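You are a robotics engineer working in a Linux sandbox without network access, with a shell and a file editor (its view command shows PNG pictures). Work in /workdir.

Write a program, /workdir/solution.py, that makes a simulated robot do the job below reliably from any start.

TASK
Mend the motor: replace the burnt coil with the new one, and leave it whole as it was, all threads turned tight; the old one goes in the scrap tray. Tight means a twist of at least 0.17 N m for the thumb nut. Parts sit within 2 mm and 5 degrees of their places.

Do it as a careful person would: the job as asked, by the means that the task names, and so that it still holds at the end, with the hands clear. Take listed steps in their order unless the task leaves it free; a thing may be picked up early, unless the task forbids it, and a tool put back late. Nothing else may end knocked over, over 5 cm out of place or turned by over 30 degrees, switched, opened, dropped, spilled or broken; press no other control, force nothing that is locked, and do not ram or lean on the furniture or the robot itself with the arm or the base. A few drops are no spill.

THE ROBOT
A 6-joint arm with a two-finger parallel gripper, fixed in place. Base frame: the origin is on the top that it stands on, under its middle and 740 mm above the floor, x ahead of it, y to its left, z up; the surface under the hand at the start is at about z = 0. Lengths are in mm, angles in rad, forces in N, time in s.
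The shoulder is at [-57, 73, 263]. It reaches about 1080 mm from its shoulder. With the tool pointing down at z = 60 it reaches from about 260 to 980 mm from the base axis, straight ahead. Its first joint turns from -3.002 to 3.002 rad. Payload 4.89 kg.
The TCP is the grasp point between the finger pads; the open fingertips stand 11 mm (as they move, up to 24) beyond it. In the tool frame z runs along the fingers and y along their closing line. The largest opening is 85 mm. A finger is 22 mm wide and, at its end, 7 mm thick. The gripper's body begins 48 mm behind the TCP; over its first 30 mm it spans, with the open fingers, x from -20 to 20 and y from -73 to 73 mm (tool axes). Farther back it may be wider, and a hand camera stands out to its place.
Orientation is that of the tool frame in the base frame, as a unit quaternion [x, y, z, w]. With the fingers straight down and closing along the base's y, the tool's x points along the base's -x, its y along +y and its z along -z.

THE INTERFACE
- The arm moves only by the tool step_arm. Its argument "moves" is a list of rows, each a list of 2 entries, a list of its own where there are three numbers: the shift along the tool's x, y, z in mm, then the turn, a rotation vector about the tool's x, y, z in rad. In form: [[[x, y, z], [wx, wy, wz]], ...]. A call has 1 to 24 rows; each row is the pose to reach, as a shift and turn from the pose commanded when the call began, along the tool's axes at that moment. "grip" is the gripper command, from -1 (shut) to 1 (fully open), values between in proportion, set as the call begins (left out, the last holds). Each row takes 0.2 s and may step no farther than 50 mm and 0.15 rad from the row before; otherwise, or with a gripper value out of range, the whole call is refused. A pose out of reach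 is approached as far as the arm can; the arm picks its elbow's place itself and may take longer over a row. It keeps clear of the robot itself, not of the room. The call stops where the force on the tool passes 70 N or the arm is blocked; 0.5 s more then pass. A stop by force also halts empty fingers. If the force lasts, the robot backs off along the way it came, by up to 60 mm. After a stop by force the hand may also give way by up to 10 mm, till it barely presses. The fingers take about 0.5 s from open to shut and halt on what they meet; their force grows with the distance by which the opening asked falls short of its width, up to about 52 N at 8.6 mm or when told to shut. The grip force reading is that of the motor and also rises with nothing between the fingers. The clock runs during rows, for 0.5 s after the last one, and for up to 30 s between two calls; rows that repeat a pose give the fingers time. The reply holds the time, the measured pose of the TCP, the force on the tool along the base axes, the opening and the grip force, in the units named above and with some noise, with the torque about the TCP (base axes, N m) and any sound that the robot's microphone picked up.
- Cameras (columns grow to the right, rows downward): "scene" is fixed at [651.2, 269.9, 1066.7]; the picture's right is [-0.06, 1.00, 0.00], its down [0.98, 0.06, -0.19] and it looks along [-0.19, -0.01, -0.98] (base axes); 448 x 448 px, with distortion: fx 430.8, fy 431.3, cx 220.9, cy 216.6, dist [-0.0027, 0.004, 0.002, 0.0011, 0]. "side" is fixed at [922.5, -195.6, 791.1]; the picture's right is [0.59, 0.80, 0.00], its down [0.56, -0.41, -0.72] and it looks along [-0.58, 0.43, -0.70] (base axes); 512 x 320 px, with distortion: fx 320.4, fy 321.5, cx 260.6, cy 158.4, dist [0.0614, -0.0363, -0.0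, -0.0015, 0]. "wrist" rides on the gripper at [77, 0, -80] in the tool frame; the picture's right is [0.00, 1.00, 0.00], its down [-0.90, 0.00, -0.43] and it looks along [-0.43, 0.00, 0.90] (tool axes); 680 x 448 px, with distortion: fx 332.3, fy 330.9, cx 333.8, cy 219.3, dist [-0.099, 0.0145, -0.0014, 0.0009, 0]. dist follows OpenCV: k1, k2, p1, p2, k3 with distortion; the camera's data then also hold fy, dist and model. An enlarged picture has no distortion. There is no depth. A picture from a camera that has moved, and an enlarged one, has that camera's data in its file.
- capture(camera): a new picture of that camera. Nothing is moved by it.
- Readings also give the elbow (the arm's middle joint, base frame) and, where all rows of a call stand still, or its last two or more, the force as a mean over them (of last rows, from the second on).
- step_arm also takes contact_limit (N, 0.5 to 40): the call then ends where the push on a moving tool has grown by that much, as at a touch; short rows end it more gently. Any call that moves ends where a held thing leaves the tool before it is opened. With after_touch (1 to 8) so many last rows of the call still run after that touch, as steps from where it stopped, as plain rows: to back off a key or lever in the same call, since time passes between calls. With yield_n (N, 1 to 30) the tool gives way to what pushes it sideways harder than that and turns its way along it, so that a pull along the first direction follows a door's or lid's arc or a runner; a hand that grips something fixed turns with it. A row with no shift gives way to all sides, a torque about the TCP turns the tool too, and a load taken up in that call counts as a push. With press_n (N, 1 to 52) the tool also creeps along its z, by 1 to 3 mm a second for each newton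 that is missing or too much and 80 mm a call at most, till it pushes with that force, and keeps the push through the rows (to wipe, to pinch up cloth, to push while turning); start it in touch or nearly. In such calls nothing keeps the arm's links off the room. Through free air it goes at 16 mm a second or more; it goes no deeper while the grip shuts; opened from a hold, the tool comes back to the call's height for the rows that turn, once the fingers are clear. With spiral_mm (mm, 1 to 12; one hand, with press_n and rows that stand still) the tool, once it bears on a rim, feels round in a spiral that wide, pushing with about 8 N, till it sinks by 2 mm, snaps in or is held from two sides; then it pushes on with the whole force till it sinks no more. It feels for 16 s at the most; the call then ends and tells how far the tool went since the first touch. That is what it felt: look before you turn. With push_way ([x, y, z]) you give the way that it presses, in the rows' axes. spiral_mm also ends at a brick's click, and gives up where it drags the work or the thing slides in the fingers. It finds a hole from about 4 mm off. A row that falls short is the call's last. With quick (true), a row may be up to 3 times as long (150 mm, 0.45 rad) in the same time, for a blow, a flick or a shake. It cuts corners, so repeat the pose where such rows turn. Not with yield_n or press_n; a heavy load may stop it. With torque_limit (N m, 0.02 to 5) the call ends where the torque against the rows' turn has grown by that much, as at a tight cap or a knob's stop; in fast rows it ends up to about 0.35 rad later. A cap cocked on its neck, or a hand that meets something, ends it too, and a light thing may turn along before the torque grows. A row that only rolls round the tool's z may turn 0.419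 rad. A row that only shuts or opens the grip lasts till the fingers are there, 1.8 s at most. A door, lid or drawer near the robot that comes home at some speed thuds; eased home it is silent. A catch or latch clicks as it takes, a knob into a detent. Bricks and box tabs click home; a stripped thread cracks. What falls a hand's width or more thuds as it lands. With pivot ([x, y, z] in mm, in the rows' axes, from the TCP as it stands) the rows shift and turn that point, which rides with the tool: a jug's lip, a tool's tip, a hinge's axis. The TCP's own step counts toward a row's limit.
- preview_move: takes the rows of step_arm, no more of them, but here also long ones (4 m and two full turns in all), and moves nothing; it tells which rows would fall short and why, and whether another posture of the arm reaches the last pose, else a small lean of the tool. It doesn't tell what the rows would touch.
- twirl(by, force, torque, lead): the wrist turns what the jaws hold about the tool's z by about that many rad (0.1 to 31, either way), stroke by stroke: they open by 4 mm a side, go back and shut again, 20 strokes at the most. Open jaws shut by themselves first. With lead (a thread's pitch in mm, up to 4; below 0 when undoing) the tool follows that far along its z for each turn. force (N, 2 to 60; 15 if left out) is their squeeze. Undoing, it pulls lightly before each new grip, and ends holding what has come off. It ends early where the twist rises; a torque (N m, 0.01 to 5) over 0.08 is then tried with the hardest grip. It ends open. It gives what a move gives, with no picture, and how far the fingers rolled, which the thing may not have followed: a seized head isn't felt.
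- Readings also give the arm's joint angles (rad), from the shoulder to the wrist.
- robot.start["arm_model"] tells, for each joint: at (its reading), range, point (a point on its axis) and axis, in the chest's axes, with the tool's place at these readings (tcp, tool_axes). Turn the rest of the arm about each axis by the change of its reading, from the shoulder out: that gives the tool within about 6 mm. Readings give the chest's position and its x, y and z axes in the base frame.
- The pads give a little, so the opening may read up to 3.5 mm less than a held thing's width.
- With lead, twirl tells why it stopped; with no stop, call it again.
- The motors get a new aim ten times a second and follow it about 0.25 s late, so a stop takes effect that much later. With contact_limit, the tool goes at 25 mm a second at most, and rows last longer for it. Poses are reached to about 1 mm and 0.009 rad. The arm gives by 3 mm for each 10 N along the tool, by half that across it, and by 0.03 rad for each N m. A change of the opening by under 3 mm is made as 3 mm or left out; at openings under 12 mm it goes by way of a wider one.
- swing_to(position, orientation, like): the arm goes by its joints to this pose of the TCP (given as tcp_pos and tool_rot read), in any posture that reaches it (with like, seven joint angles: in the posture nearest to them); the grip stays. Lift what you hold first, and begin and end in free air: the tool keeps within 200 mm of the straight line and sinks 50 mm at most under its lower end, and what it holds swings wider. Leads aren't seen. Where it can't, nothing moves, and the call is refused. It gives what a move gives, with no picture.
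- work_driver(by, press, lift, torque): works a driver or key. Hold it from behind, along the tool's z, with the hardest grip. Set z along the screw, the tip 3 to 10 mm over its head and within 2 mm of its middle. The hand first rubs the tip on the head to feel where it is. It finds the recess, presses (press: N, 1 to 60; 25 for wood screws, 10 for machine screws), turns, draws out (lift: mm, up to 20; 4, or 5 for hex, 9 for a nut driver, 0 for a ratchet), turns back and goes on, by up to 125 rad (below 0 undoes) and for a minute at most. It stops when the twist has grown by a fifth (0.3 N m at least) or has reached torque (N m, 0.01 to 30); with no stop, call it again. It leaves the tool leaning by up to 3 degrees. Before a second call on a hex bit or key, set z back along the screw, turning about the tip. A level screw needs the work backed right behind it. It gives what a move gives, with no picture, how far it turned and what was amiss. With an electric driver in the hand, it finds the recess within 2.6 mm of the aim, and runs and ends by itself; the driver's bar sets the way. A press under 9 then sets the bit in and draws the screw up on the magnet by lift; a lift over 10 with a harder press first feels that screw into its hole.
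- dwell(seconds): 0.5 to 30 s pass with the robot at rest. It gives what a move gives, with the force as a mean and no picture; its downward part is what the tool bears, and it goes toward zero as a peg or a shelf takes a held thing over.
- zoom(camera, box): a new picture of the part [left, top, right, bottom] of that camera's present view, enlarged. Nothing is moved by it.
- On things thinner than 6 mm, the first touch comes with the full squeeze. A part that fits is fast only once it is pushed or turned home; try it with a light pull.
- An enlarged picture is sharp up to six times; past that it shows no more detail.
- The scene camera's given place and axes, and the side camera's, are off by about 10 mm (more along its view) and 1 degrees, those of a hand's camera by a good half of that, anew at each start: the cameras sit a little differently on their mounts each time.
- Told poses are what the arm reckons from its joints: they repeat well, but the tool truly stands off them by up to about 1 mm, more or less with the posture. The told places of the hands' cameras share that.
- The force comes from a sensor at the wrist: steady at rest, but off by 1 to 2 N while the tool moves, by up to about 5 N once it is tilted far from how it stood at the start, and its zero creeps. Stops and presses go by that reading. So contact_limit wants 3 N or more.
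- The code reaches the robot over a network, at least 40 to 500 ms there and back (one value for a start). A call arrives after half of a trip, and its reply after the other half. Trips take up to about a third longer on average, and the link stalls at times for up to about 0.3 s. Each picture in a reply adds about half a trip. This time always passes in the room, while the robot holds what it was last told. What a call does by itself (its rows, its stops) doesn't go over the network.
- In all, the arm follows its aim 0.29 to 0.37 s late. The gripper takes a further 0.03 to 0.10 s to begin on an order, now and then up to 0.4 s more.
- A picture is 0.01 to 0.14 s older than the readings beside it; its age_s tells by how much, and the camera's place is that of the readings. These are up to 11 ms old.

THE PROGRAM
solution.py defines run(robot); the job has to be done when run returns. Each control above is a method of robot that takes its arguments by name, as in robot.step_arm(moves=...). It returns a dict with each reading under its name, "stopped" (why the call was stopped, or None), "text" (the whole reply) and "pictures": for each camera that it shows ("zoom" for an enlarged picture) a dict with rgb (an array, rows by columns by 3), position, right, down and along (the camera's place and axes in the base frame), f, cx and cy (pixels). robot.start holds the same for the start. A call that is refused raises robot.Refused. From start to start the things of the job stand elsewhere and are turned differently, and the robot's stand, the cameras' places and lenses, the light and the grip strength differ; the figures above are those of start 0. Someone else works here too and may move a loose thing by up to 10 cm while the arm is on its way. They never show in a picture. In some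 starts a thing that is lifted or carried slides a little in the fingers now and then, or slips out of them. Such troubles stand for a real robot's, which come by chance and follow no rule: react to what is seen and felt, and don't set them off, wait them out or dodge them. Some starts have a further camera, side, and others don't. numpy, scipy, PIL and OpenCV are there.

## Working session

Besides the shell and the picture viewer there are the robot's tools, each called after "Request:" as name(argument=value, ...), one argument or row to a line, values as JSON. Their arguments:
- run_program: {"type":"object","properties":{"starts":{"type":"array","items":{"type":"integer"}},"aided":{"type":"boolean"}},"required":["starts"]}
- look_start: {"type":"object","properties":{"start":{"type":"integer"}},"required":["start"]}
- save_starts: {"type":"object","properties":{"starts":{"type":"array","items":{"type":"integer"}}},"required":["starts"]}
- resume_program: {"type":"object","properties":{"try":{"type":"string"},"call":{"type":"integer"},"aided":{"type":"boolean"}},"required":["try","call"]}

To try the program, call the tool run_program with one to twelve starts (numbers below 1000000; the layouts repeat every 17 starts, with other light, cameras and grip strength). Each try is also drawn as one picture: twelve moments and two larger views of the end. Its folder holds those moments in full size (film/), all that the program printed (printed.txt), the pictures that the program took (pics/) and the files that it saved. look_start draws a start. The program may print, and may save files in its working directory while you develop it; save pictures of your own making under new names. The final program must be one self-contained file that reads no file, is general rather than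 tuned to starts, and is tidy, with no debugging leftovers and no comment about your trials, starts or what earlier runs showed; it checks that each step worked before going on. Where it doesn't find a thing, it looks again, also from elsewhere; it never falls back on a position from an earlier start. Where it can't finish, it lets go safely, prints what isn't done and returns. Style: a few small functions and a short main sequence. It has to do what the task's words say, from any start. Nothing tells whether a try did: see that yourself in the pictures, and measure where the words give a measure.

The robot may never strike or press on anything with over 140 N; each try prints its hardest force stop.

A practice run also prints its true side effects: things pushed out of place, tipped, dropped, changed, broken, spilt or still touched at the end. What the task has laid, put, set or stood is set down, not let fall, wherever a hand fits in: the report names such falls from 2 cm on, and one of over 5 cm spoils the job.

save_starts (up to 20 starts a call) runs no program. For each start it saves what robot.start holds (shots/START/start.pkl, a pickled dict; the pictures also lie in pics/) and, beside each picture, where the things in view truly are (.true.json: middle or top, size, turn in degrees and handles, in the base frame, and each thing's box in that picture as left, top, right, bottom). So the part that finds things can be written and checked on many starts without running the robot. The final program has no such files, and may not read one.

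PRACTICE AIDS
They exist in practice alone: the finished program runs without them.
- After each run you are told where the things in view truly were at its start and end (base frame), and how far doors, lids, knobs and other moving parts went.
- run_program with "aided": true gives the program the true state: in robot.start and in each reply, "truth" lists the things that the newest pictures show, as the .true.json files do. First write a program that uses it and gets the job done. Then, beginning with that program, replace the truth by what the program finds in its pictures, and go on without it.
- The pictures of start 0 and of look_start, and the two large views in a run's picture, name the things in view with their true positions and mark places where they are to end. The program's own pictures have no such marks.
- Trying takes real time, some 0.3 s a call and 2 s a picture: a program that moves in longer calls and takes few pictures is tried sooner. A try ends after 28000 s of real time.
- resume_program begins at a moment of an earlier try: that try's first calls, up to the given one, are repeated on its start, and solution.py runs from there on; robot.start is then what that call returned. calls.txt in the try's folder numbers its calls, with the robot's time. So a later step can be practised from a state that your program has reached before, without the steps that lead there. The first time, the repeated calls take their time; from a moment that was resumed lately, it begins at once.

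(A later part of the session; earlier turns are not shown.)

```bash
cd /workdir && cat src/f_job.py
```

```text
# ---------------------------------------------------------------- the job

LOOSE = 34.0                       # the opening at which the fingers turn freely between a nut and the shaft
SNUG, TIGHT = 0.07, 0.3            # N m; the latter with a margin over the 0.17 that the task asks for
STAGES = (0.18, 0.32, 0.45, 0.45)  # N m; the twists to which the nuts are turned, each in turn
TRIES = 8                          # how often a step is attempted


def locate_motor(bench):
    """Finds the motor by its propeller. Two opposite views cancel the error of the camera's mount."""
    arm, part = bench.arm, bench.propeller
    for shot, middle, half in bench.wide_views(part):
        for pose, score in sightings(part, [shot], level(middle, PROPELLER_SEAT), half, count=3)[:1]:
            if score < 0.4:
                continue
            shots = [bench.view(part, pose.pos, 300, yaw) for yaw in (np.pi / 2, -np.pi / 2)]
            seat = level(pose.pos, PROPELLER_SEAT)
            seen = [view for s in shots for view, _ in sightings(part, [s], seat, 40, count=1)] or [pose]
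            pose = upright(level(np.mean([view.pos for view in seen], 0), PROPELLER_SEAT), seen[0].yaw)
            pose, score = fit(part, pose, shots, FLAT, (30, 22, 16, 12, 9, 6, 4, 3, 2, 2), calibrate=True)
            if score > 0.8:
                part.home, part.pose, part.mounted = pose, pose, True
                bench.motor = upright(level(pose.pos))
                return
            arm.mount[:] = 0
    raise Mishap("the motor was not found")


def measure_motor(bench):
    """Measures the motor, and the camera's mount with it, on the cover's holes and nuts."""
    part, place = shut_cover(), level(bench.motor.pos, COVER_SEAT)
    shots = [bench.view(part, place + [0, side, 0], height, yaw) for side, height, yaw in
             ((-70, 270, 0.0), (70, 270, 0.0), (0, CLEAR, np.pi / 2), (0, CLEAR, -np.pi / 2))]
    pose, _ = best(fit(part, upright(place, yaw), shots[:2], FLAT) for yaw in np.arange(-6, 6) * np.pi / 12)
    pose, score = fit(part, upright(place, wrap(pose.yaw, np.pi)), shots, FLAT, (9, 6, 5, 4, 3, 2, 2), calibrate=True)
    if score < 0.7:
        raise Mishap("the motor's cover was not made out")
    motor = bench.motor = upright(level(pose.pos), pose.yaw)
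    seats = {bench.cover: COVER_SEAT * UP, bench.old_coil: COIL_SEAT * UP, bench.new_coil: COIL_SEAT * UP,
             bench.nuts[0]: (-STUD, 0, NUT_SEAT), bench.nuts[1]: (STUD, 0, NUT_SEAT)}
    for part, seat in seats.items():
        part.home = motor @ upright(seat)
        if part is not bench.new_coil:
            part.pose, part.mounted = part.home, True
    bench.propeller.home = upright(motor(PROPELLER_SEAT * UP), bench.propeller.home.yaw)


def straddle(bench, part, foot):
    """Brings the open fingers down round a part on the motor whose foot is at this height."""
    arm, pos, yaw = bench.arm, level(part.home.pos, foot + part.grip.height), bench.motor.yaw
    arm.travel(pos + 30 * UP, yaw, opening=part.grip.width + PLAY)
    bench.descend(part, pos, yaw)


def is_fast(arm):
    """Tries the gripped part with a light pull; one that is loose stays lifted."""
    start = arm.aim.pos
    held = arm.move(start + 6 * UP, stride=1, contact_limit=5)
    if held:
        arm.move(start)
    return held


def stroke(arm, nut, angle):
    """Takes a new grip on a nut and turns it by this angle; tells whether it met resistance."""
    if abs(arm.wrist + angle) > WRIST_END + 0.01:
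        arm.jaws(LOOSE)
        arm.roll(-np.copysign(WRIST_END, angle) - arm.wrist)
    arm.shut(nut)
    if angle > 0:
        return arm.roll(angle, screw=True, torque_limit=0.15)
    return arm.roll(angle, screw=arm.aim.pos[2] < THREAD_TOP + nut.grip.height, torque_limit=0.7)


def unscrew(arm, nut):
    for _ in range(14):
        stroke(arm, nut, -2 * WRIST_END)
        if arm.aim.pos[2] > THREAD_TOP + nut.grip.height - 0.6 and not is_fast(arm):
            return
    raise Mishap("a thumb nut does not come off")


def take(bench, part):
    """Gets a part into the fingers, off its shaft or stud or from where it lies."""
    arm, pose = bench.arm, part.pose if part.mounted else bench.find(part)
    if apart(pose.pos, part.home.pos) > 5 or pose.tilt > 0.15:
        return bench.pick_up(part, pose)
    straddle(bench, part, pose.pos[2])
    if part in bench.nuts:
        unscrew(arm, part)
        pose = upright(arm.pose.pos - part.grip.height * UP)
    bench.close_on(part, pose, part.grip)
    part.mounted = False
    arm.rise(bench.height_for((STUD_TOP if part in bench.nuts else SHAFT_TOP) + 12, 0), stride=6)


def fetch(bench, part):
    """Gets a part into the fingers in line with the tool, standing it up first if need be."""
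    for _ in range(5):
        take(bench, part)
        if abs(bench.slant) < 0.1:
            return
        bench.park()
    raise Mishap(f"the {part.name} could not be stood up")


def remove(bench, part):
    bench.map_table()
    take(bench, part)
    bench.park()


def is_scrapped(bench):
    inside = bench.find(bench.tray).inverse()(bench.old_coil.middle(bench.find(bench.old_coil)))
    return abs(inside[0]) < 55 and abs(inside[1]) < 40 and inside[2] < 38


def scrap_old_coil(bench):
    coil = bench.old_coil
    if not coil.mounted and is_scrapped(bench):
        return
    place = level(bench.find(bench.tray).pos, TRAY_FLOOR)
    fetch(bench, coil)
    bench.carry(place, 0.0)
    bench.set_down(place, 0.0, 0.0)
    if not is_scrapped(bench):
        raise Mishap("the burnt coil is not in the scrap tray")


def insert(bench, part, top, seat):
    """Fetches a part and lowers it over the shaft or stud that ends at the height top, till its foot is at seat."""
    arm, home = bench.arm, part.home
    bench.map_table()
    fetch(bench, part)
    yaw = home.yaw
    if part.period:
        yaw = wrap(yaw - Pose(ZERO, tool_axes(0) @ arm.hold.rot).yaw)
        yaw = yaw if abs(yaw) < 1.8 else wrap(yaw, part.period)
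    pitch = -bench.slant if abs(bench.slant) > 0.02 else 0.0
    bench.carry(home.pos, yaw)
    arm.move(bench.tool_for(level(home.pos, top + 10), yaw, pitch), yaw, pitch)
    foot = home.pos
    for _ in range(4):
        arm.move(bench.tool_for(level(foot, seat - 2), yaw, pitch), yaw, pitch, stride=2, contact_limit=6)
        if (arm.pose @ arm.hold).pos[2] < seat + 2:
            return
        arm.step([STILL] * 3, press_n=6, spiral_mm=4)
        foot = (arm.pose @ arm.hold).pos
    if foot[2] > seat + 4.5:
        raise Mishap(f"the {part.name} does not go into its place")


def confirm_seated(bench, part):
    """Lets go of a part on the motor and sees that it sits in its place."""
    home = part.home
    bench.arm.let_go()
    pose = bench.examine(part, home) or bench.examine(part, home, np.pi / 2)
    if not pose or apart(pose.pos, home.pos) > 2.5 or pose.pos[2] > home.pos[2] + 3 or pose.tilt > 0.08:
        part.pose = pose or part.pose
        raise Mishap(f"the {part.name} does not sit in its place")
    part.pose, part.mounted = home, True


def refit(bench, part):
    insert(bench, part, SHAFT_TOP, part.home.pos[2])
    confirm_seated(bench, part)


def fit_nut(bench, nut):
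    """Starts a nut on its stud and runs it down to just short of the cover."""
    arm = bench.arm
    if nut.mounted:
        return
    insert(bench, nut, STUD_TOP, THREAD_TOP)
    arm.load, nut.pose = None, upright(level(nut.home.pos, THREAD_TOP))
    first = WRIST_END - arm.wrist
    arm.roll(first, screw=True)
    arm.jaws(LOOSE)
    arm.move(level(nut.home.pos, THREAD_TOP + nut.grip.height - 0.4))
    stroke(arm, nut, 2 * WRIST_END)
    if not is_fast(arm):
        arm.jaws(LOOSE)
        raise Mishap("a thumb nut has not taken its thread")
    nut.pose, nut.mounted = nut.home, True
    for angle in np.full(5, (34 - first - 2 * WRIST_END) / 5):
        if stroke(arm, nut, angle):
            break
    arm.jaws(LOOSE)
    arm.roll(-arm.wrist)


def run_down(bench, nut):
    """Turns a nut on till it bears on the cover."""
    straddle(bench, nut, NUT_SEAT)
    for _ in range(4):
        if "torque asked for" in str(bench.arm.twirl(by=16, lead=PITCH, force=25, torque=SNUG)["stopped"]):
            return
    raise Mishap("a thumb nut does not come down")


def tighten(bench, nut, goal):
    """Turns a nut on by small steps till the wrist feels this twist; tells the greatest twist felt."""
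    arm = bench.arm
    straddle(bench, nut, NUT_SEAT)
    zero, twists = arm.reply["ft_torque"][2], [0.0]
    arm.shut(nut)
    while twists[-1] < goal and len(twists) < 50:
        arm.step([(ZERO, np.clip((goal - twists[-1]) / 6, 0.025, 0.05) * UP)] * 2)
        twists.append(arm.reply["ft_torque"][2] - zero)
    arm.jaws(LOOSE)
    return max(twists)


def tighten_nuts(bench):
    """A nut that comes down alone tips the cover, so both are eased again and then tightened by turns."""
    for nut, ease in zip(bench.nuts, (0.8, 0.5)):
        run_down(bench, nut)
        stroke(bench.arm, nut, -ease)
        bench.arm.jaws(LOOSE)
    twists = [tighten(bench, nut, goal) for goal in STAGES for nut in bench.nuts]
    if min(twists[-2:]) < TIGHT:
        raise Mishap("the thumb nuts do not come tight")


def press_home(bench, part):
    """Presses on top of a part with the shut fingers, ever harder; tells whether it snapped in."""
    arm, top = bench.arm, level(part.home.pos, part.home.pos[2] + part.height + fingertip(0))
    arm.rise(top[2] + 12)
    arm.jaws(0)
    arm.move(top - 3 * UP, stride=1.5, contact_limit=4)
    for force in (25, 38, 52):
        arm.step([STILL] * 8, press_n=force)
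        snapped = "snap" in arm.reply["text"]
        if snapped:
            break
    arm.rise(top[2] + 15)
    return snapped


def fit_propeller(bench):
    arm, part = bench.arm, bench.propeller
    insert(bench, part, SHAFT_TOP, PROPELLER_SEAT + 1.5)
    arm.let_go()
    if not press_home(bench, part):
        straddle(bench, part, PROPELLER_SEAT)
        arm.shut(part)
        if not is_fast(arm):
            raise Mishap("the propeller has not snapped onto the shaft")
    confirm_seated(bench, part)


def tidy_up(bench):
    """After a mishap: backs out, and sets down whatever is still held."""
    arm = bench.arm
    if arm.load:
        if apart(arm.pose.pos, bench.motor.pos) < 70:
            arm.rise(bench.height_for(SHAFT_TOP + 12, arm.pitch), stride=6)
        bench.park()
    else:
        arm.jaws(max(arm.width + 10, LOOSE))
        arm.step([(-back * UP, ZERO) for back in (10, 20, 30, 40, 40)])
        arm.move(level(arm.aim.pos, max(arm.aim.pos[2], CLEAR)), arm.yaw, stride=20)


def attempt(bench, step, *args):
    """Does a step, and again after a mishap; tells whether it got done."""
    for count in range(TRIES):
        try:
            if count:
                tidy_up(bench)
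            step(bench, *args)
            return True
        except (Mishap, bench.arm.robot.Refused) as mishap:
            print(f"Trouble: {mishap}.")
    return False


def plan(bench):
    return [("finding the motor", locate_motor),
            ("taking off the propeller", remove, bench.propeller),
            ("measuring the motor", measure_motor),
            *[("taking off a thumb nut", remove, nut) for nut in bench.nuts],
            ("taking off the cover", remove, bench.cover),
            ("scrapping the burnt coil", scrap_old_coil),
            ("fitting the new coil", refit, bench.new_coil),
            ("fitting the cover", refit, bench.cover),
            *[("fitting a thumb nut", fit_nut, nut) for nut in bench.nuts],
            ("tightening the thumb nuts", tighten_nuts),
            ("fitting the propeller", fit_propeller),
            ("checking the scrap tray", scrap_old_coil)]


def run(robot):
    bench = Bench(robot)
    steps = plan(bench)
    while steps and attempt(bench, *steps[0][1:]):
        steps.pop(0)
    if steps:
        attempt(bench, tidy_up)
        print("Not done: " + "; ".join(step[0] for step in steps) + ".")
    else:
        print("The motor is mended.")
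```

```bash
cd /workdir && cat src/d_arm.py && cat src/e_hands.py && cat dev/mkres.py && cat dev/sum.sh
```

```text
# ---------------------------------------------------------------- the arm

STILL = (ZERO, ZERO)
WRIST_END = 2.8   # how far the last joint is turned either way
CLEAR = 185.0     # at this height the empty hand passes over the whole motor,
HIGH = 285.0      # and at this one over everything on the table
APPROACH = 45.0   # the last stretch to a part, along the tool
GIVE = 0.3        # mm by which the arm gives along the tool for each newton


class Mishap(Exception):
    """Something went wrong that another attempt may put right."""


class Arm:
    def __init__(self, robot):
        self.robot = robot
        self.mount = np.zeros(6)   # the error of the wrist camera's told pose
        self.load = None           # the part in the fingers
        self.hold = None           # and its pose in the tool's frame
        self.read(robot.start)
        self.aim = self.pose
        self.picture = robot.start["pictures"]["wrist"]
        self.camera = self.pose.inverse() @ camera_pose(self.picture)

    def read(self, reply):
        self.reply = reply
        self.pose = Pose(np.array(reply["tcp_pos"], float), Rotation.from_quat(reply["tool_rot"]).as_matrix())
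        self.width, self.wrist = reply["width"], reply["joint angles"][-1]
        self.yaw, self.pitch, _ = tool_angles(self.pose.rot, reply["joint angles"][0] - self.wrist)

    def step(self, rows, opening=None, **options):
        """One call. Keeps track of the commanded pose and of the load; tells whether it ended early."""
        if opening is not None:
            options["grip"] = float(np.clip(opening / 42.5 - 1, -1, 1))
        self.read(self.robot.step_arm(moves=np.array(rows, float).tolist(), **options))
        aim = self.aim @ Pose(rows[-1][0], turn(rows[-1][1]))
        error = np.r_[self.pose.pos - aim.pos, rotvec(self.pose.rot @ aim.rot.T)]
        stopped = bool(self.reply["stopped"]) or np.linalg.norm(error[:3]) > 8 or np.linalg.norm(error[3:5]) > 0.1
        self.aim = self.pose if stopped else aim.nudged(0.15 * error)
        if "press_n" in options:
            self.aim = self.pose.nudged(np.r_[0, 0, -GIVE * max(0.0, self.reply["ft_force"][2]), ZERO])
        if self.load and (self.width < self.load.grip.width - 6 or "left the tool" in str(self.reply["stopped"])):
            part, self.load = self.load, None
            part.pose = upright(level(self.pose.pos), (self.pose @ self.hold).yaw)
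            raise Mishap(f"the {part.name} slipped out of the fingers")
        return stopped

    def row_to(self, pos, *angles):
        row = self.aim.inverse() @ Pose(pos, tool_axes(*angles))
        return row.pos, rotvec(row.rot)

    def move(self, pos, yaw=None, pitch=0.0, stride=40.0, **options):
        """A straight move. With a contact_limit it tells whether it touched; without, it has to arrive."""
        here = np.r_[self.aim.pos, tool_angles(self.aim.rot, self.yaw)]
        goal = np.r_[pos, self.yaw if yaw is None else yaw, pitch, 0.0]
        count = int(max(np.linalg.norm((goal - here)[:3]) / stride, np.linalg.norm((goal - here)[3:]) / 0.13)) + 1
        way = [*np.linspace(here, goal, count + 1)[1:], goal]
        for stretch in np.array_split(way, len(way) // 23 + 1):
            if self.step([self.row_to(p[:3], *p[3:]) for p in stretch], **options):
                if "contact_limit" not in options:
                    raise Mishap("the arm was stopped on its way")
                return True
        return False

    def rise(self, height, **options):
        """Straight up to this height, if the tool is below it."""
        if self.aim.pos[2] < height - 1:
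            return self.move(level(self.aim.pos, height), self.yaw, self.pitch, **options)

    def travel(self, pos, yaw, pitch=0.0, over=CLEAR, **options):
        """Up to the height over, across, and down to pos."""
        if apart(pos, self.aim.pos) > 10 or abs(yaw - self.yaw) + abs(pitch - self.pitch) > 0.1:
            self.rise(over)
            self.move(level(pos, max(over, pos[2])), yaw, pitch, **options)
        if np.linalg.norm(pos - self.aim.pos) > 0.5:
            self.move(pos, yaw, pitch, **options)

    def roll(self, angle, screw=False, stride=0.4, **options):
        """Turns about the tool's axis, clockwise as seen from above; with screw it follows the thread."""
        sink = PITCH / (2 * np.pi) * screw
        turns = np.linspace(0, angle, int(abs(angle) / stride) + 2)[1:]
        return any(self.step([(a * sink * UP, a * UP) for a in stretch - (stretch[0] - turns[0])], **options)
                   for stretch in np.array_split(turns, len(turns) // 25 + 1))

    def jaws(self, opening):
        self.step([STILL], opening=opening)

    def shut(self, part, grip=None):
        self.jaws(0)
        if abs(self.width - (grip or part.grip).width) > 4:
            raise Mishap(f"the fingers missed the {part.name}")

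    def twirl(self, **options):
        self.read(self.robot.twirl(**options))
        self.aim = self.pose
        return self.reply

    def let_go(self):
        if self.load:
            self.load.pose, self.load = self.pose @ self.hold, None
        self.jaws(self.width + 18)

    def reaches(self, pos, yaw, pitch):
        """Whether the tool can come down to this pose along its axis, and go straight up from it."""
        back = pos - APPROACH * tool_axes(yaw, pitch)[:, 2]
        rows = [self.row_to(level(back, CLEAR), (self.yaw + yaw) / 2, 0.0)]
        rows += [self.row_to(point, yaw, pitch) for point in (level(back, CLEAR), back, pos, level(pos, CLEAR))]
        return "fall short" not in self.robot.preview_move(moves=np.array(rows).tolist())["text"]

    def look(self, screens=(), at=None, zoom=1.0):
        """A wrist picture; with zoom, one enlarged about the point at."""
        if zoom > 1:
            seen, size = (self.pose @ self.camera).inverse()(at), np.array(self.picture["rgb"].shape[1::-1])
            middle = seen[:2] / seen[2] * self.picture["f"] + [self.picture["cx"], self.picture["cy"]]
            corner = np.clip(middle - size / zoom / 2, 0, size - size / zoom)
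            frame = np.r_[corner, corner + size / zoom].astype(int).tolist()
            picture = self.robot.zoom(camera="wrist", box=frame)["pictures"]["zoom"]
        else:
            picture = self.robot.capture(camera="wrist")["pictures"]["wrist"]
        return Shot(picture, self.mount, [(self.pose, finger_solids(self.width)), *screens], zoom)

    def hover(self, place, height, yaw=0.0):
        """Takes the open hand to over place, or as near to that as the arm goes with ease."""
        reach = np.clip(apart(place, ZERO), 320 + height / 5, 960 - height / 2.5)
        yaw = np.clip(yaw, bearing(place) - 2.3, bearing(place) + 2.3)
        self.travel(reach * heading(bearing(place)) + height * UP, yaw, over=min(height, HIGH), opening=85)
# ---------------------------------------------------------------- finding, taking and setting down

# Places from which the wrist camera sees the table: x, y, height, yaw.
LOOKOUTS = [(500, 120, 400, np.pi / 2), (500, -100, 400, np.pi / 2), (700, 150, 340, 0.0),
            (460, 100, 380, 0.0), (500, 0, 400, -np.pi / 2), (450, 300, 400, np.pi / 2)]
PITCH_RANGE = (-0.55, 1.0)   # the camera limits it one way, the gripper's body the other
STEEPEST = 1.3               # the most that the tool is pitched to stand a part up
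PLAY = 8.0                   # by how much the fingers open wider than the part that they go round
SURE = 0.6                   # the score from which a fit is trusted


def hand_points(opening):
    """Points over the fingers, the gripper's body and the camera, in the tool's frame."""
    tip, inner = fingertip(opening), opening / 2
    fingers = [(x, side * y, z) for x in (-11, 0, 11) for side in (-1, 1)
               for z, outer in ((tip, 7), (tip - 10, 9), (tip - 20, 12), (tip - 35, 24), (-48, 31), (-75, 31))
               for y in (inner, inner + outer / 2, inner + outer)]
    palm = [(x, y, -48) for x in (-20, 0, 20) for y in np.arange(-40, 41, 10)]
    camera = [(x, y, z) for x in (50, 65, 80, 95) for y in (-24, -8, 8, 24) for z in (-66, -100)]
    body = [radius * heading(a) + z * UP for a in np.arange(12) * np.pi / 6
            for radius, z in ((40, -80), (42, -120), (45, -160))]
    return np.array(fingers + palm + camera + body, float)


def wrist_points(tool):
    """The middles of the wrist's joints, each of which takes up some 65 mm all round."""
    last = tool(-242 * UP)
    across = heading(bearing(last) - np.arcsin(94 / max(apart(last, ZERO), 94)) + np.pi / 2)
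    link = np.cross(across, tool.axis)
    middle = last + 100 * link / np.linalg.norm(link)
    return np.array([last, middle, middle - 127 * across])


def table_gap(tool, opening):
    """How near hand and wrist come to the table; the fingertips may go low."""
    hand = hand_points(opening)
    return min(tool(hand[hand[:, 2] < -20])[:, 2].min(), wrist_points(tool)[:, 2].min() - 100)


class Bench:
    """What is known of the things on the table, and the skills that need it."""

    def __init__(self, robot):
        self.arm = Arm(robot)
        self.propeller, self.cover, self.nuts = propeller(), cover(), [thumb_nut(), thumb_nut()]
        self.old_coil, self.new_coil, self.tray = burnt_coil(), new_coil(), scrap_tray()
        self.parts = [self.propeller, self.cover, *self.nuts, self.old_coil, self.new_coil, self.tray]
        self.motor, self.fixtures = None, motor_solids() + backdrop_solids()
        self.table = None    # the latest map of the bare table
        self.blocked = []    # grasps at which the hand met something unseen

    def things(self, but):
        """The motor and the parts whose place is known, each as its pose and its solids."""
        known = [(p.pose, p.solids) for p in self.parts if p.pose and p not in (but, self.tray)]
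        return known + [(self.motor, self.fixtures)] if self.motor else []

    # -- finding

    def view(self, part, place, height, yaw=0.0, **framing):
        """A picture from over place, or from as near to it as keeps the arm off the walls."""
        rear, left = self.motor.pos[:2] + (-130, 170) if self.motor else (0, 300)
        self.arm.hover((max(place[0], rear), min(place[1], left)), height, yaw)
        return self.arm.look(self.things(but=part), **framing)

    def wide_views(self, part):
        """Pictures in which to seek a part, each with the middle and reach of the search."""
        if part.pose:
            for yaw in (0.0, np.pi / 2, -np.pi / 2):
                yield self.view(part, part.pose.pos, 340, yaw), level(self.arm.pose.pos), 300
        for x, y, height, yaw in LOOKOUTS:
            yield self.view(part, (x, y), height, yaw), level((x, y)) + 50 * heading(yaw), 420

    def floor(self, part, place):
        """The height of what would bear the part at this place."""
        if part.home and apart(place, part.home.pos) < 5:
            return part.home.pos[2]
        for under, half, height in ((self.motor, (75, 50), BASE_TOP), (self.tray.pose, (72, 57), TRAY_FLOOR)):
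            if under and part is not self.tray and all(abs(under.inverse()(place)[:2]) < half):
                return height
        return 0.0

    def is_twin(self, part, pose):
        """Whether this is where the part's twin is."""
        return any(other is not part and other.name == part.name and other.pose
                   and apart(other.pose(8 * UP), pose(8 * UP)) < 15 for other in self.parts)

    def identify(self, part, guess, shots):
        """The part's pose, if these pictures show it at about the guess."""
        middle = part.middle(guess)
        found = [settle(part, guess, shots, WIDE)]
        if found[0][1] < 0.85:
            for height in {self.floor(part, middle), 10 * round(max(0.0, part.lowest(guess)) / 10)}:
                found += sightings(part, shots, level(middle, height), 25, count=2)
        for pose, score in sorted(found, key=lambda pair: -pair[1])[:3]:
            leaning, better = fit(part, pose, shots, FREE)
            pose, score = (leaning, better) if better > score + 0.2 else (pose, score)
            above = part.lowest(pose) - self.floor(part, part.middle(pose))
            is_new = part is self.old_coil and fit(self.new_coil, pose, shots, RAISED)[1] > SURE
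            if score > SURE and above > -5 and not is_new and not self.is_twin(part, pose):
                return fit(part, pose.nudged(np.r_[-above * UP, ZERO]), shots, FLAT, (3, 2))[0] if above < 3 else pose

    def examine(self, part, guess, yaw=0.0):
        """The part's pose from two enlarged pictures, if it is at about the guess."""
        middle = part.middle(guess)
        shots = [self.view(part, middle + side * heading(yaw + np.pi / 2), HIGH + max(0.0, middle[2] - 20) / 2, yaw,
                           at=middle, zoom=130 / (part.size + 30)) for side in (90, -70)]
        return self.identify(part, guess, shots)

    def leads(self, part):
        """Poses worth a close look, each with the yaw from which it was seen."""
        if part.pose:
            yield part.pose, 0.0
        for shot, middle, half in self.wide_views(part):
            found = sightings(part, [shot], middle, half)
            if part.home and part.pose:
                for height in (BASE_TOP, part.home.pos[2]):
                    found += sightings(part, [shot], level(self.motor.pos, height), 70, count=3)
            found = [pair for pair in found if pair[1] > SURE - 0.1 and not self.is_twin(part, pair[0])]
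            yield from [(pose, self.arm.yaw) for pose, _ in sorted(found, key=lambda pair: -pair[1])[:2]]

    def find(self, part):
        for guess, yaw in self.leads(part):
            pose = self.examine(part, guess, yaw)
            if pose:
                part.pose = part.as_before(pose)
                return part.pose
        raise Mishap(f"the {part.name} was not found")

    # -- room

    def clearance(self, tool, opening, but):
        """How near hand and wrist come to the table, the motor or a part other than but."""
        hand, joints = tool(hand_points(opening)), wrist_points(tool)
        gaps = [table_gap(tool, opening)]
        for pose, solids in self.things(but):
            gaps += [min(solid.gap(pose.inverse()(hand)), solid.gap(pose.inverse()(joints)) - 65) for solid in solids]
        return min(gaps)

    def over_clutter(self, tool, opening):
        """Whether the back of the hand hangs low over anything but bare table."""
        hand = tool(hand_points(opening))
        low = hand[(hand[:, 2] < 55) & (apart(hand.T, tool.pos) > 40)]
        return bool((self.table.room(low) < 10).any())

    def map_table(self):
        side = self.motor.pos + [30, -150, 0]
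        self.arm.hover(side, 340)
        self.table = TableMap(self.arm.look(), side + [100, 0, 0])

    def free_spots(self, part):
        """Places to stand a part on, best first: near the motor, in easy reach and with room all round."""
        points = self.table.points
        room, to_motor, to_base = self.table.room(points), apart(points.T, self.motor.pos), apart(points.T, ZERO)
        for other in self.parts:
            if other.pose and other is not part:
                room = np.minimum(room, apart(points.T, other.pose.pos) - other.size)
        usable = (room > min(part.size, 35) + 15) & (to_motor > 130) & (to_base > 330)
        for point, _ in self.blocked:
            usable &= apart(points.T, point) > 40
        cost = to_motor - 2 * np.minimum(room - part.size, 45) + 20 * np.maximum(part.size + 15 - room, 0)
        cost += 3 * np.maximum(points[:, 1] - self.motor.pos[1], 0) + 20 * np.maximum(385 - to_base, 0)
        return points[usable][np.argsort(cost[usable])][::7][:150]

    # -- taking

    def grasps(self, part, pose, grip):
        """Ways to take a part across its waist, as (cost, TCP, yaw, pitch).
        One that lies askew is taken so that pitching the tool will bring it as near to standing as can be."""
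        if np.sin(pose.tilt) > 0.1:
            yaws = bearing(pose.axis) + np.pi * np.arange(-1, 2)
        elif part is self.cover:
            yaws = wrap(pose.yaw, np.pi) + np.pi * np.arange(-1, 2)
        else:
            yaws = np.arange(-9, 10) * np.pi / 12
        for yaw in (y for y in yaws if abs(y) < 2.4):
            lean = np.arctan2(pose.axis @ heading(yaw), pose.axis[2])
            for pitch in [np.clip(lean, *PITCH_RANGE), *np.linspace(*PITCH_RANGE, 12)]:
                slant = wrap(lean - pitch)
                left = abs(slant + np.clip(-slant, *PITCH_RANGE))
                pos = pose(grip.waist * UP) - grip.depth * tool_axes(yaw, pitch)[:, 2]
                tips = pos[2] - fingertip(grip.width) * np.cos(pitch) - 11 * abs(np.sin(pitch))
                if left <= max(0.0, pose.tilt - 0.5):
                    cost = 40 * (abs(slant) > 0.03) + 20 * abs(pitch) + 100 * left + 2 * abs(yaw)
                    yield cost, pos + max(0.0, part.lowest(pose) + 1.5 - tips) * UP, yaw, pitch

    def best_grasp(self, part, pose, grip):
        ranked = []
        for cost, pos, yaw, pitch in self.grasps(part, pose, grip):
            tool = Pose(pos, tool_axes(yaw, pitch))
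            hand = (pose.inverse() @ tool)(hand_points(grip.width + PLAY))
            gap = self.clearance(tool, grip.width + PLAY, but=part)
            cost += 8 * max(0.0, 8 - gap) + 200 * (gap < -1) + 0.3 * max(0.0, tool(-242 * UP)[1] - self.motor.pos[1])
            cost += 30 * self.over_clutter(tool, grip.width + PLAY)
            cost += sum(100 * (apart(pos, p) < 20 and abs(wrap(yaw - y, np.pi)) < 0.5) for p, y in self.blocked)
            if gap > -8 and min(solid.gap(hand) for solid in part.solids) > 0:
                ranked.append((cost, pos, yaw, pitch))
        for _, pos, yaw, pitch in sorted(ranked, key=lambda grasp: grasp[0])[:60]:
            if self.arm.reaches(pos, yaw, pitch):
                return pos, yaw, pitch
        raise Mishap(f"the {part.name} is out of reach")

    def descend(self, part, pos, yaw, pitch=0.0):
        """Brings the fingers, opened just wide enough, down round a part; tells by how much they stopped short."""
        arm = self.arm
        if not arm.move(pos, yaw, pitch, stride=3, contact_limit=5):
            return ZERO
        if np.linalg.norm(arm.pose.pos - pos) > 4.5:
            self.blocked.append((pos, yaw))
            raise Mishap(f"the hand met something on its way to the {part.name}")
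        arm.move(arm.pose.pos + 2 * UP, yaw, pitch)
        return arm.aim.pos - pos

    def close_on(self, part, pose, grip):
        """Shuts the fingers on a part that has this pose, and notes how it sits once they have squared it up."""
        arm = self.arm
        arm.shut(part, grip)
        seen = arm.pose.inverse() @ pose
        rot = turn(np.cross(seen.axis, seen.axis * [1, 0, 1])) @ seen.rot
        arm.load, arm.hold = part, Pose(seen(grip.waist * UP) * [1, 0, 1] - grip.waist * rot[:, 2], rot)

    def pick_up(self, part, pose):
        """Takes a loose part that has this pose and lifts it a little."""
        arm, grip = self.arm, part.grip if pose.tilt < 0.8 else part.belly
        pos, yaw, pitch = self.best_grasp(part, pose, grip)
        arm.travel(pos - APPROACH * tool_axes(yaw, pitch)[:, 2], yaw, pitch, opening=grip.width + PLAY)
        seen, score = fit(part, pose, [arm.look(self.things(but=part))], FLAT, WIDE[2:])
        shift = seen(grip.waist * UP) - pose(grip.waist * UP)
        if score < SURE - 0.15 or np.linalg.norm(shift) > 5:
            raise Mishap(f"the {part.name} is not where it was")
        short = self.descend(part, pos + shift, yaw, pitch)
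        self.close_on(part, seen.nudged(np.r_[short[2] * UP, ZERO]), grip)
        arm.rise(pos[2] + 12, stride=5)
        if part.lowest(pose) < 2:
            self.table.clear(part.middle(pose), part.size + 15)

    @property
    def slant(self):
        """The angle between the held part's axis and the tool's, about the closing line."""
        axis = self.arm.hold.axis
        return np.arctan2(-axis[0], -axis[2])

    # -- setting down

    def tool_for(self, foot, yaw, pitch):
        """The TCP that puts the held part's foot at this place."""
        return foot - tool_axes(yaw, pitch) @ self.arm.hold.pos

    def height_for(self, lowest, pitch):
        """The TCP's height that puts the lowest point of the held part at this height."""
        return lowest - (self.arm.hold(self.arm.load.corners) @ tool_axes(0, pitch).T)[:, 2].min()

    def carry(self, place, yaw, pitch=0.0):
        """Takes the held part to over place: low over the table, and high only where the way leads past the motor."""
        arm, last = self.arm, 0
        way = np.linspace(arm.aim.pos, self.tool_for(place, yaw, pitch), 30)
        near = [apart(point, self.motor.pos) < arm.load.size + 90 for point in way]
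        pitches = np.linspace(min(arm.pitch, pitch, 0.0), max(arm.pitch, pitch, 0.0), 7)
        for stop in [k for k in range(3, 26) if not near[k] and (near[k - 1] or near[k + 1])] + [29]:
            lowest = SHAFT_TOP + 12 if any(near[last:stop + 1]) else 50
            height, last = max(self.height_for(lowest, p) for p in pitches), stop
            if abs(arm.pitch) > 0.1:
                arm.travel(level(arm.aim.pos, height), arm.yaw, over=height)
            arm.travel(level(way[stop], height), yaw, over=height)
        arm.travel(arm.aim.pos, yaw, pitch, over=0)

    def set_down(self, place, yaw, pitch):
        """Lowers the held part from over place till it rests there, and draws the open fingers back.
        A part that still leans sinks onto its foot as they go."""
        arm, part = self.arm, self.arm.load
        pos = level(self.tool_for(place, yaw, pitch), self.height_for(place[2], pitch))
        if arm.aim.pos[2] > pos[2] + 60:
            arm.move(pos + 55 * UP, yaw, pitch)
        if not arm.move(pos + 10 * UP, yaw, pitch, stride=5, contact_limit=6):
            arm.move(pos - 12 * UP, yaw, pitch, stride=1.5, contact_limit=4)
        if arm.pose.pos[2] > pos[2] + 12:
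            self.blocked.append((pos, yaw))
            raise Mishap(f"something is in the way of the {part.name}")
        arm.let_go()
        arm.move(arm.aim.pos - self.retreat(part, pitch) * arm.aim.axis, yaw, pitch, stride=10)

    @staticmethod
    def retreat(part, pitch):
        return APPROACH + (1.3 * part.size if pitch > 0.5 else 0.0)

    def has_room(self, spot, yaw, pitch):
        """Whether the held part fits on this spot, and the hand can set it down there and draw back."""
        arm, part, opening = self.arm, self.arm.load, min(85, self.arm.width + 18)
        tool = Pose(level(self.tool_for(spot, yaw, pitch), self.height_for(0, pitch)), tool_axes(yaw, pitch))
        corners = (tool @ arm.hold)(part.corners)
        if table_gap(tool, opening) < 9 or self.table.room(corners).min() < 10 or self.over_clutter(tool, opening):
            return False
        gaps = [solid.gap(pose.inverse()(corners)) for pose, solids in self.things(but=part) for solid in solids]
        gaps += [self.clearance(tool @ upright(-back * UP), opening, part) for back in (0, self.retreat(part, pitch))]
        return min(gaps) > 9 and arm.reaches(tool.pos, yaw, pitch)

    def park(self):
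        """Sets the held part down on a free spot, as upright as the tool can turn it."""
        part, upmost = self.arm.load, np.clip(-self.slant, PITCH_RANGE[0], STEEPEST)
        pitches = np.linspace(upmost, 0.0, int(abs(upmost) / 0.05) + 1)
        for pitch, spot, yaw in product(pitches, self.free_spots(part), (0.0, -0.8, 0.8, -1.57, 1.57)):
            if self.has_room(spot, yaw, pitch):
                self.carry(spot, yaw, pitch)
                return self.set_down(spot, yaw, pitch)
        raise Mishap(f"there is no free spot for the {part.name}")


# usage: mkres.py RUN CALL PARTEXPR X Y  -> dev/res.py: fetch that part from that moment
import sys,pickle,numpy as np
run,call,expr,x,y=sys.argv[1:6]
ms=[m for m in pickle.load(open('/workdir/runs/%s/shots.pkl'%run,'rb')) if m['call']<=int(call)]
m=[m for m in ms if any(n=='motor' for q,n in m['screens'])][-1]
known=[(n,q[0].tolist(),q[1].tolist()) for q,n in m['screens']]
open('/workdir/dev/res.py','w').write('''

def _restore(bench):
    bench.arm.mount[:] = %r
    nuts = list(bench.nuts)[::-1]
    for name, pos, rot in %r:
        pose = Pose(np.array(pos), np.array(rot))
        if name == 'motor': bench.motor = pose
        else: (nuts.pop(0) if name == 'thumb nut' else [p for p in bench.parts if p.name == name][0]).pose = pose
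    for part, seat in {bench.cover: COVER_SEAT * UP, bench.old_coil: COIL_SEAT * UP, bench.new_coil: COIL_SEAT * UP, bench.propeller: PROPELLER_SEAT * UP,
                       bench.nuts[0]: (-STUD, 0, NUT_SEAT), bench.nuts[1]: (STUD, 0, NUT_SEAT)}.items(): part.home = bench.motor @ upright(seat)
    bench.%s.pose = upright((%s, %s, 0))
    bench.map_table()
def _again(bench, part):
    fetch(bench, part); _say('RESULT ok'); bench.park(); bench.find(part)
def plan(bench): return [('restore', _restore), ('again', _again, bench.%s)]
''' % (m['mount'].tolist(), known, expr, x, y, expr))
#!/bin/bash
# usage: sum.sh RUN  -> troubles per start
for d in /workdir/runs/$1_start*; do echo "== $(basename $d)"; grep -E 'PRINT|DROP|CRASH|Error|descend short|passed its limit|crack' $d/log.txt | cut -c1-${2:-150}; done
```

```bash
cd /workdir && ls runs | tail -30; ls runs/043_start1006; sed -n 395,500p runs/043_start1006/calls.txt | cut -c1-220; cat runs/043_start1006/printed.txt; ls runs/046*; cat src/b_parts.py
```

```text
041_start56
041_start57
041_start58
041_start60
041_start62
041_start63
042_start68
042_start69
042_start70
042_start71
042_start72
042_start73
042_start74
042_start75
042_start76
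043_start1000
043_start1001
043_start1002
043_start1003
043_start1004
043_start1005
043_start1006
043_start1007
043_start1008
043_start1009
043_start1010
043_start1011
044_start1006
045_start1005
046_start1007
calls.txt
film
film.png
pics
printed.txt
solution.py
395 871.8 s step_arm
396 875.2 s step_arm
397 876.6 s step_arm
398 878.1 s step_arm
399 879.5 s step_arm
400 880.9 s step_arm
401 882.2 s step_arm
402 883.6 s step_arm
403 885.0 s step_arm
404 886.4 s step_arm
405 888.0 s step_arm
406 889.8 s step_arm
407 891.2 s step_arm
408 894.7 s step_arm
409 896.1 s step_arm
410 897.5 s step_arm
411 899.0 s step_arm
412 900.3 s step_arm
413 901.7 s step_arm
414 903.1 s step_arm
415 904.5 s step_arm
416 905.9 s step_arm
417 907.3 s step_arm
418 908.7 s step_arm
419 910.1 s step_arm
420 911.5 s step_arm
421 912.8 s step_arm
422 914.2 s step_arm
423 915.7 s step_arm
424 917.2 s step_arm
425 918.5 s step_arm
426 919.9 s step_arm
427 921.3 s step_arm
428 922.7 s step_arm
429 924.3 s step_arm
430 926.6 s step_arm
431 928.0 s step_arm
432 931.3 s step_arm
433 932.7 s step_arm
434 934.1 s step_arm
435 935.6 s step_arm
436 936.9 s step_arm
437 938.4 s step_arm
438 939.8 s step_arm
439 941.5 s step_arm
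440 943.1 s step_arm
441 944.9 s step_arm
442 946.3 s step_arm
443 949.6 s step_arm
444 951.0 s step_arm
445 952.4 s step_arm
446 954.2 s step_arm
447 955.8 s step_arm
448 958.2 s step_arm
449 959.6 s step_arm
450 963.0 s step_arm
451 964.3 s step_arm
452 965.7 s step_arm
453 967.1 s step_arm
454 968.4 s step_arm
455 969.8 s step_arm
456 972.1 s step_arm
457 974.1 s step_arm
458 974.5 s capture
459 976.3 s step_arm
460 976.7 s zoom
461 979.1 s step_arm
462 979.5 s zoom
463 980.8 s preview_move
464 982.9 s step_arm
465 984.7 s step_arm
466 985.1 s capture
467 989.8 s step_arm
468 991.2 s step_arm
469 993.0 s step_arm
470 994.9 s step_arm
471 997.2 s step_arm
472 998.6 s step_arm
473 1002.7 s step_arm
474 1004.3 s step_arm
475 1005.7 s step_arm
476 1007.3 s step_arm
477 1009.9 s step_arm
478 1012.5 s step_arm
479 1015.0 s step_arm
480 1016.4 s step_arm
481 1017.9 s step_arm
482 1019.6 s step_arm
483 1021.4 s step_arm
484 1021.9 s zoom
485 1024.0 s step_arm
486 1024.4 s zoom
487 1027.8 s step_arm
488 1028.3 s zoom
489 1030.6 s step_arm
490 1031.0 s zoom
491 1033.5 s step_arm
492 1033.8 s zoom
493 1036.0 s step_arm
494 1036.5 s zoom
The motor is mended.
calls.txt
film
film.png
log.txt
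pics
printed.txt
shots.pkl
solution.py
# ---------------------------------------------------------------- the parts

# The motor: where its parts' feet sit and where they first meet it on their way down.
BASE_TOP, COIL_SEAT, COVER_SEAT, NUT_SEAT, PROPELLER_SEAT = 25.0, 38.0, 63.0, 85.0, 116.0
THREAD_TOP, STUD_TOP, SHAFT_TOP = 90.0, 99.0, 135.0
STUD, PITCH, TRAY_FLOOR = 46.0, 0.8, 4.0

# A tint is a measure of colour that is high on a surface and low around it.
TINTS = {"blue": lambda rgb: rgb @ [-1, 0, 1],
         "red": lambda rgb: rgb @ [1, -2, 1],
         "copper": lambda rgb: rgb @ [1, -1, 0],
         "brass": lambda rgb: rgb @ [-0.6, 1.6, -1] / (rgb.mean(-1) + 0.2),
         "light": lambda rgb: rgb.min(-1),
         "dark": lambda rgb: rgb.min(-1) - 2 * rgb.max(-1)}


class Solid:
    """A convex piece of a part. Without a tint, any edge may be its outline."""

    def __init__(self, points, tint=None):
        self.points, self.tint = np.asarray(points, float), tint
        self.planes = np.unique(ConvexHull(self.points).equations.round(3), axis=0)

    def entry(self, eye, points):
        """How far along the way from the eye to each point its ray enters; inf where it misses."""
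        rate = (points - eye) @ self.planes[:, :3].T + 1e-9
        reach = -(self.planes[:, :3] @ eye + self.planes[:, 3] + 0.3) / rate
        near = np.where(rate < 0, reach, 0).max(-1)
        return np.where(near < np.where(rate > 0, reach, np.inf).min(-1), near, np.inf)

    def gap(self, points):
        """About how far the nearest of the points is from it; below 0 inside."""
        return (points @ self.planes[:, :3].T + self.planes[:, 3]).max(1).min()


def prism(outline, low, high):
    return np.array([(x, y, z) for x, y in outline for z in (low, high)], float)


def cylinder(radius, low, high, middle=ZERO):
    return prism([radius * heading(a)[:2] for a in np.arange(32) * np.pi / 16], low, high) + middle


def box(x, y, z):
    return prism([(a, b) for a in x for b in y], *z)


def propeller_solids():
    outline = [(16, -8.5), (50, -25.5), (70, -28.3), (77, -26.3), (82, -22), (88, -3), (88, 2),
               (80, 20), (76, 25), (71, 28), (65, 28.8), (41, 22), (16, 8.5)]
    blade = prism(outline, -0.7, 0.7) @ turn([0.28, 0, 0]).T + 11.3 * UP
    hub = np.vstack([cylinder(17, 0, 32), cylinder(14, 0, 36)])
    return [Solid(hub, "blue")] + [Solid(blade @ turn(k * 2 * np.pi / 3 * UP).T, "blue") for k in range(3)]


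def nut_solids():
    holes = [Solid(cylinder(2.7, z, z + 0.1), "dark") for z in (-0.1, 16)]
    rims = [Solid(cylinder(radius, z, z + 0.1)) for radius, z in ((6.5, 0), (12.3, 5), (12.3, 15.9))]
    return [Solid(cylinder(12.3, 5, 16), "brass"), Solid(cylinder(6.5, 0, 5), "brass"), *holes, *rims]


def vent_solids():
    return [Solid(cylinder(2.6, 22, 22.1, 21 * heading((2 * k + 1) * np.pi / 6)), "dark") for k in range(6)]


def cover_solids():
    ears = [Solid(box(x, (-12, 12), (19, 22))) for x in ((-57.5, -31), (31, 57.5))]
    holes = [Solid(cylinder(3.3, 18.9, 19, (x, 0, 0)), "dark") for x in (-STUD, STUD)]
    rims = [Solid(cylinder(radius, -0.1, 0)) for radius in (33, 30)]
    body = [Solid(cylinder(33, 0, 22)), Solid(cylinder(11, 22, 35)), Solid(cylinder(4.2, 35, 35.1), "dark")]
    return vent_solids() + ears + holes + rims + body


class Grip(NamedTuple):
    width: float   # the part's diameter where the fingers take it,
    waist: float   # the height of that place over its foot,
    depth: float   # and how far behind it the TCP stays

    @property
    def height(self):
        return self.waist + self.depth


@dataclass(eq=False)
class Part:
    name: str
    solids: list
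    tint: str                 # it is sought by this tint,
    band: tuple               # between these two radii at this height,
    lobes: int = 0            # all the way round or in so many lobes
    period: float = 0.0       # the turn after which it looks the same; 0 for a round part
    tilts: tuple = (0.0,)     # the tilts at which it rests on a level top
    grip: Grip = None         # how it is taken from above
    belly: Grip = None        # and how when it has fallen over
    home: Pose = None         # its pose in the motor
    pose: Pose = None         # where it was last known to be
    mounted: bool = False

    def __post_init__(self):
        self.corners = np.vstack([ZERO] + [solid.points for solid in self.solids])
        self.size = np.linalg.norm(self.corners[:, :2], axis=1).max()
        self.height = self.corners[:, 2].max()

    def middle(self, pose):
        return pose(self.height / 2 * UP)

    def lowest(self, pose):
        return pose(self.corners)[:, 2].min()

    def as_before(self, pose):
        """Of the poses that look like this one, the one that is least turned from the last known."""
        if not (self.period and self.pose):
            return pose
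        turned = (self.pose.inverse() @ pose).yaw
        return pose @ upright(ZERO, wrap(turned, self.period) - turned)

    def resting(self, rot, place):
        """Its pose with this attitude, its middle over place and its lowest point at place's height."""
        turned = self.corners @ rot.T
        return Pose(place - level(rot[:, 2] * self.height / 2, turned[:, 2].min()), rot)


def propeller():
    return Part("propeller", propeller_solids(), "blue", (45, 80, 11), lobes=3, period=2 * np.pi / 3,
                tilts=(0, np.pi), grip=Grip(34, 27, 15.5), belly=Grip(34, 1, 20))


def thumb_nut():
    return Part("thumb nut", nut_solids(), "brass", (0, 12, 13), tilts=(0, np.pi, np.pi / 2, 0.71),
                grip=Grip(24, 10.5, 19.8), belly=Grip(24, 10.5, 19.8))


def cover():
    return Part("cover", cover_solids(), "light", (0, 32, 25), period=np.pi, tilts=(0, np.pi, np.pi / 2),
                grip=Grip(22, 28.5, 19.5), belly=Grip(66, 7, 10))


def coil(name, core, winding, band):
    solids = [Solid(cylinder(29, 8, 32), core), *(Solid(cylinder(23.8, z, z + 7), winding) for z in (1, 32))]
    return Part(name, solids, winding, band, tilts=(0, np.pi / 2), grip=Grip(48, 36, 18.4), belly=Grip(58, 20, 10))


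def new_coil():
    return coil("new coil", None, "copper", (18, 24, 39))


def burnt_coil():
    return coil("burnt coil", "dark", "dark", (0, 27, 32))


def scrap_tray():
    corners = [cylinder(12, 0, 25, np.array([x, y, 0])) for x in (-63, 63) for y in (-48, 48)]
    return Part("scrap tray", [Solid(np.vstack(corners), "red")], "red", (30, 66, 12), period=np.pi)


def shut_cover():
    """The cover as it looks with both nuts on it."""
    nuts = [Solid(nut_solids()[0].points + [x, 0, NUT_SEAT - COVER_SEAT], "brass") for x in (-STUD, STUD)]
    return Part("motor", vent_solids() + nuts, "light", (0, 32, 25))


def motor_solids():
    """What stays of the motor when it is taken apart: base, housing, rotor, shaft and studs."""
    return [Solid(box((-75, 75), (-50, 50), (0, BASE_TOP))), Solid(cylinder(33, BASE_TOP, 52)),
            Solid(box((-58, 58), (-12, 12), (BASE_TOP, 52))), Solid(cylinder(16, 52, 72)),
            Solid(cylinder(4, 72, SHAFT_TOP)),
            *(Solid(cylinder(3, 52, STUD_TOP, np.array([x, 0, 0]))) for x in (-STUD, STUD))]


def backdrop_solids():
    """The room behind the motor that the leaflet and the wall take up."""
    return [Solid(np.vstack([box((-900, 900), (250, 900), (-9, 0)), box((-900, 900), (340, 900), (300, 900))]))]
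```

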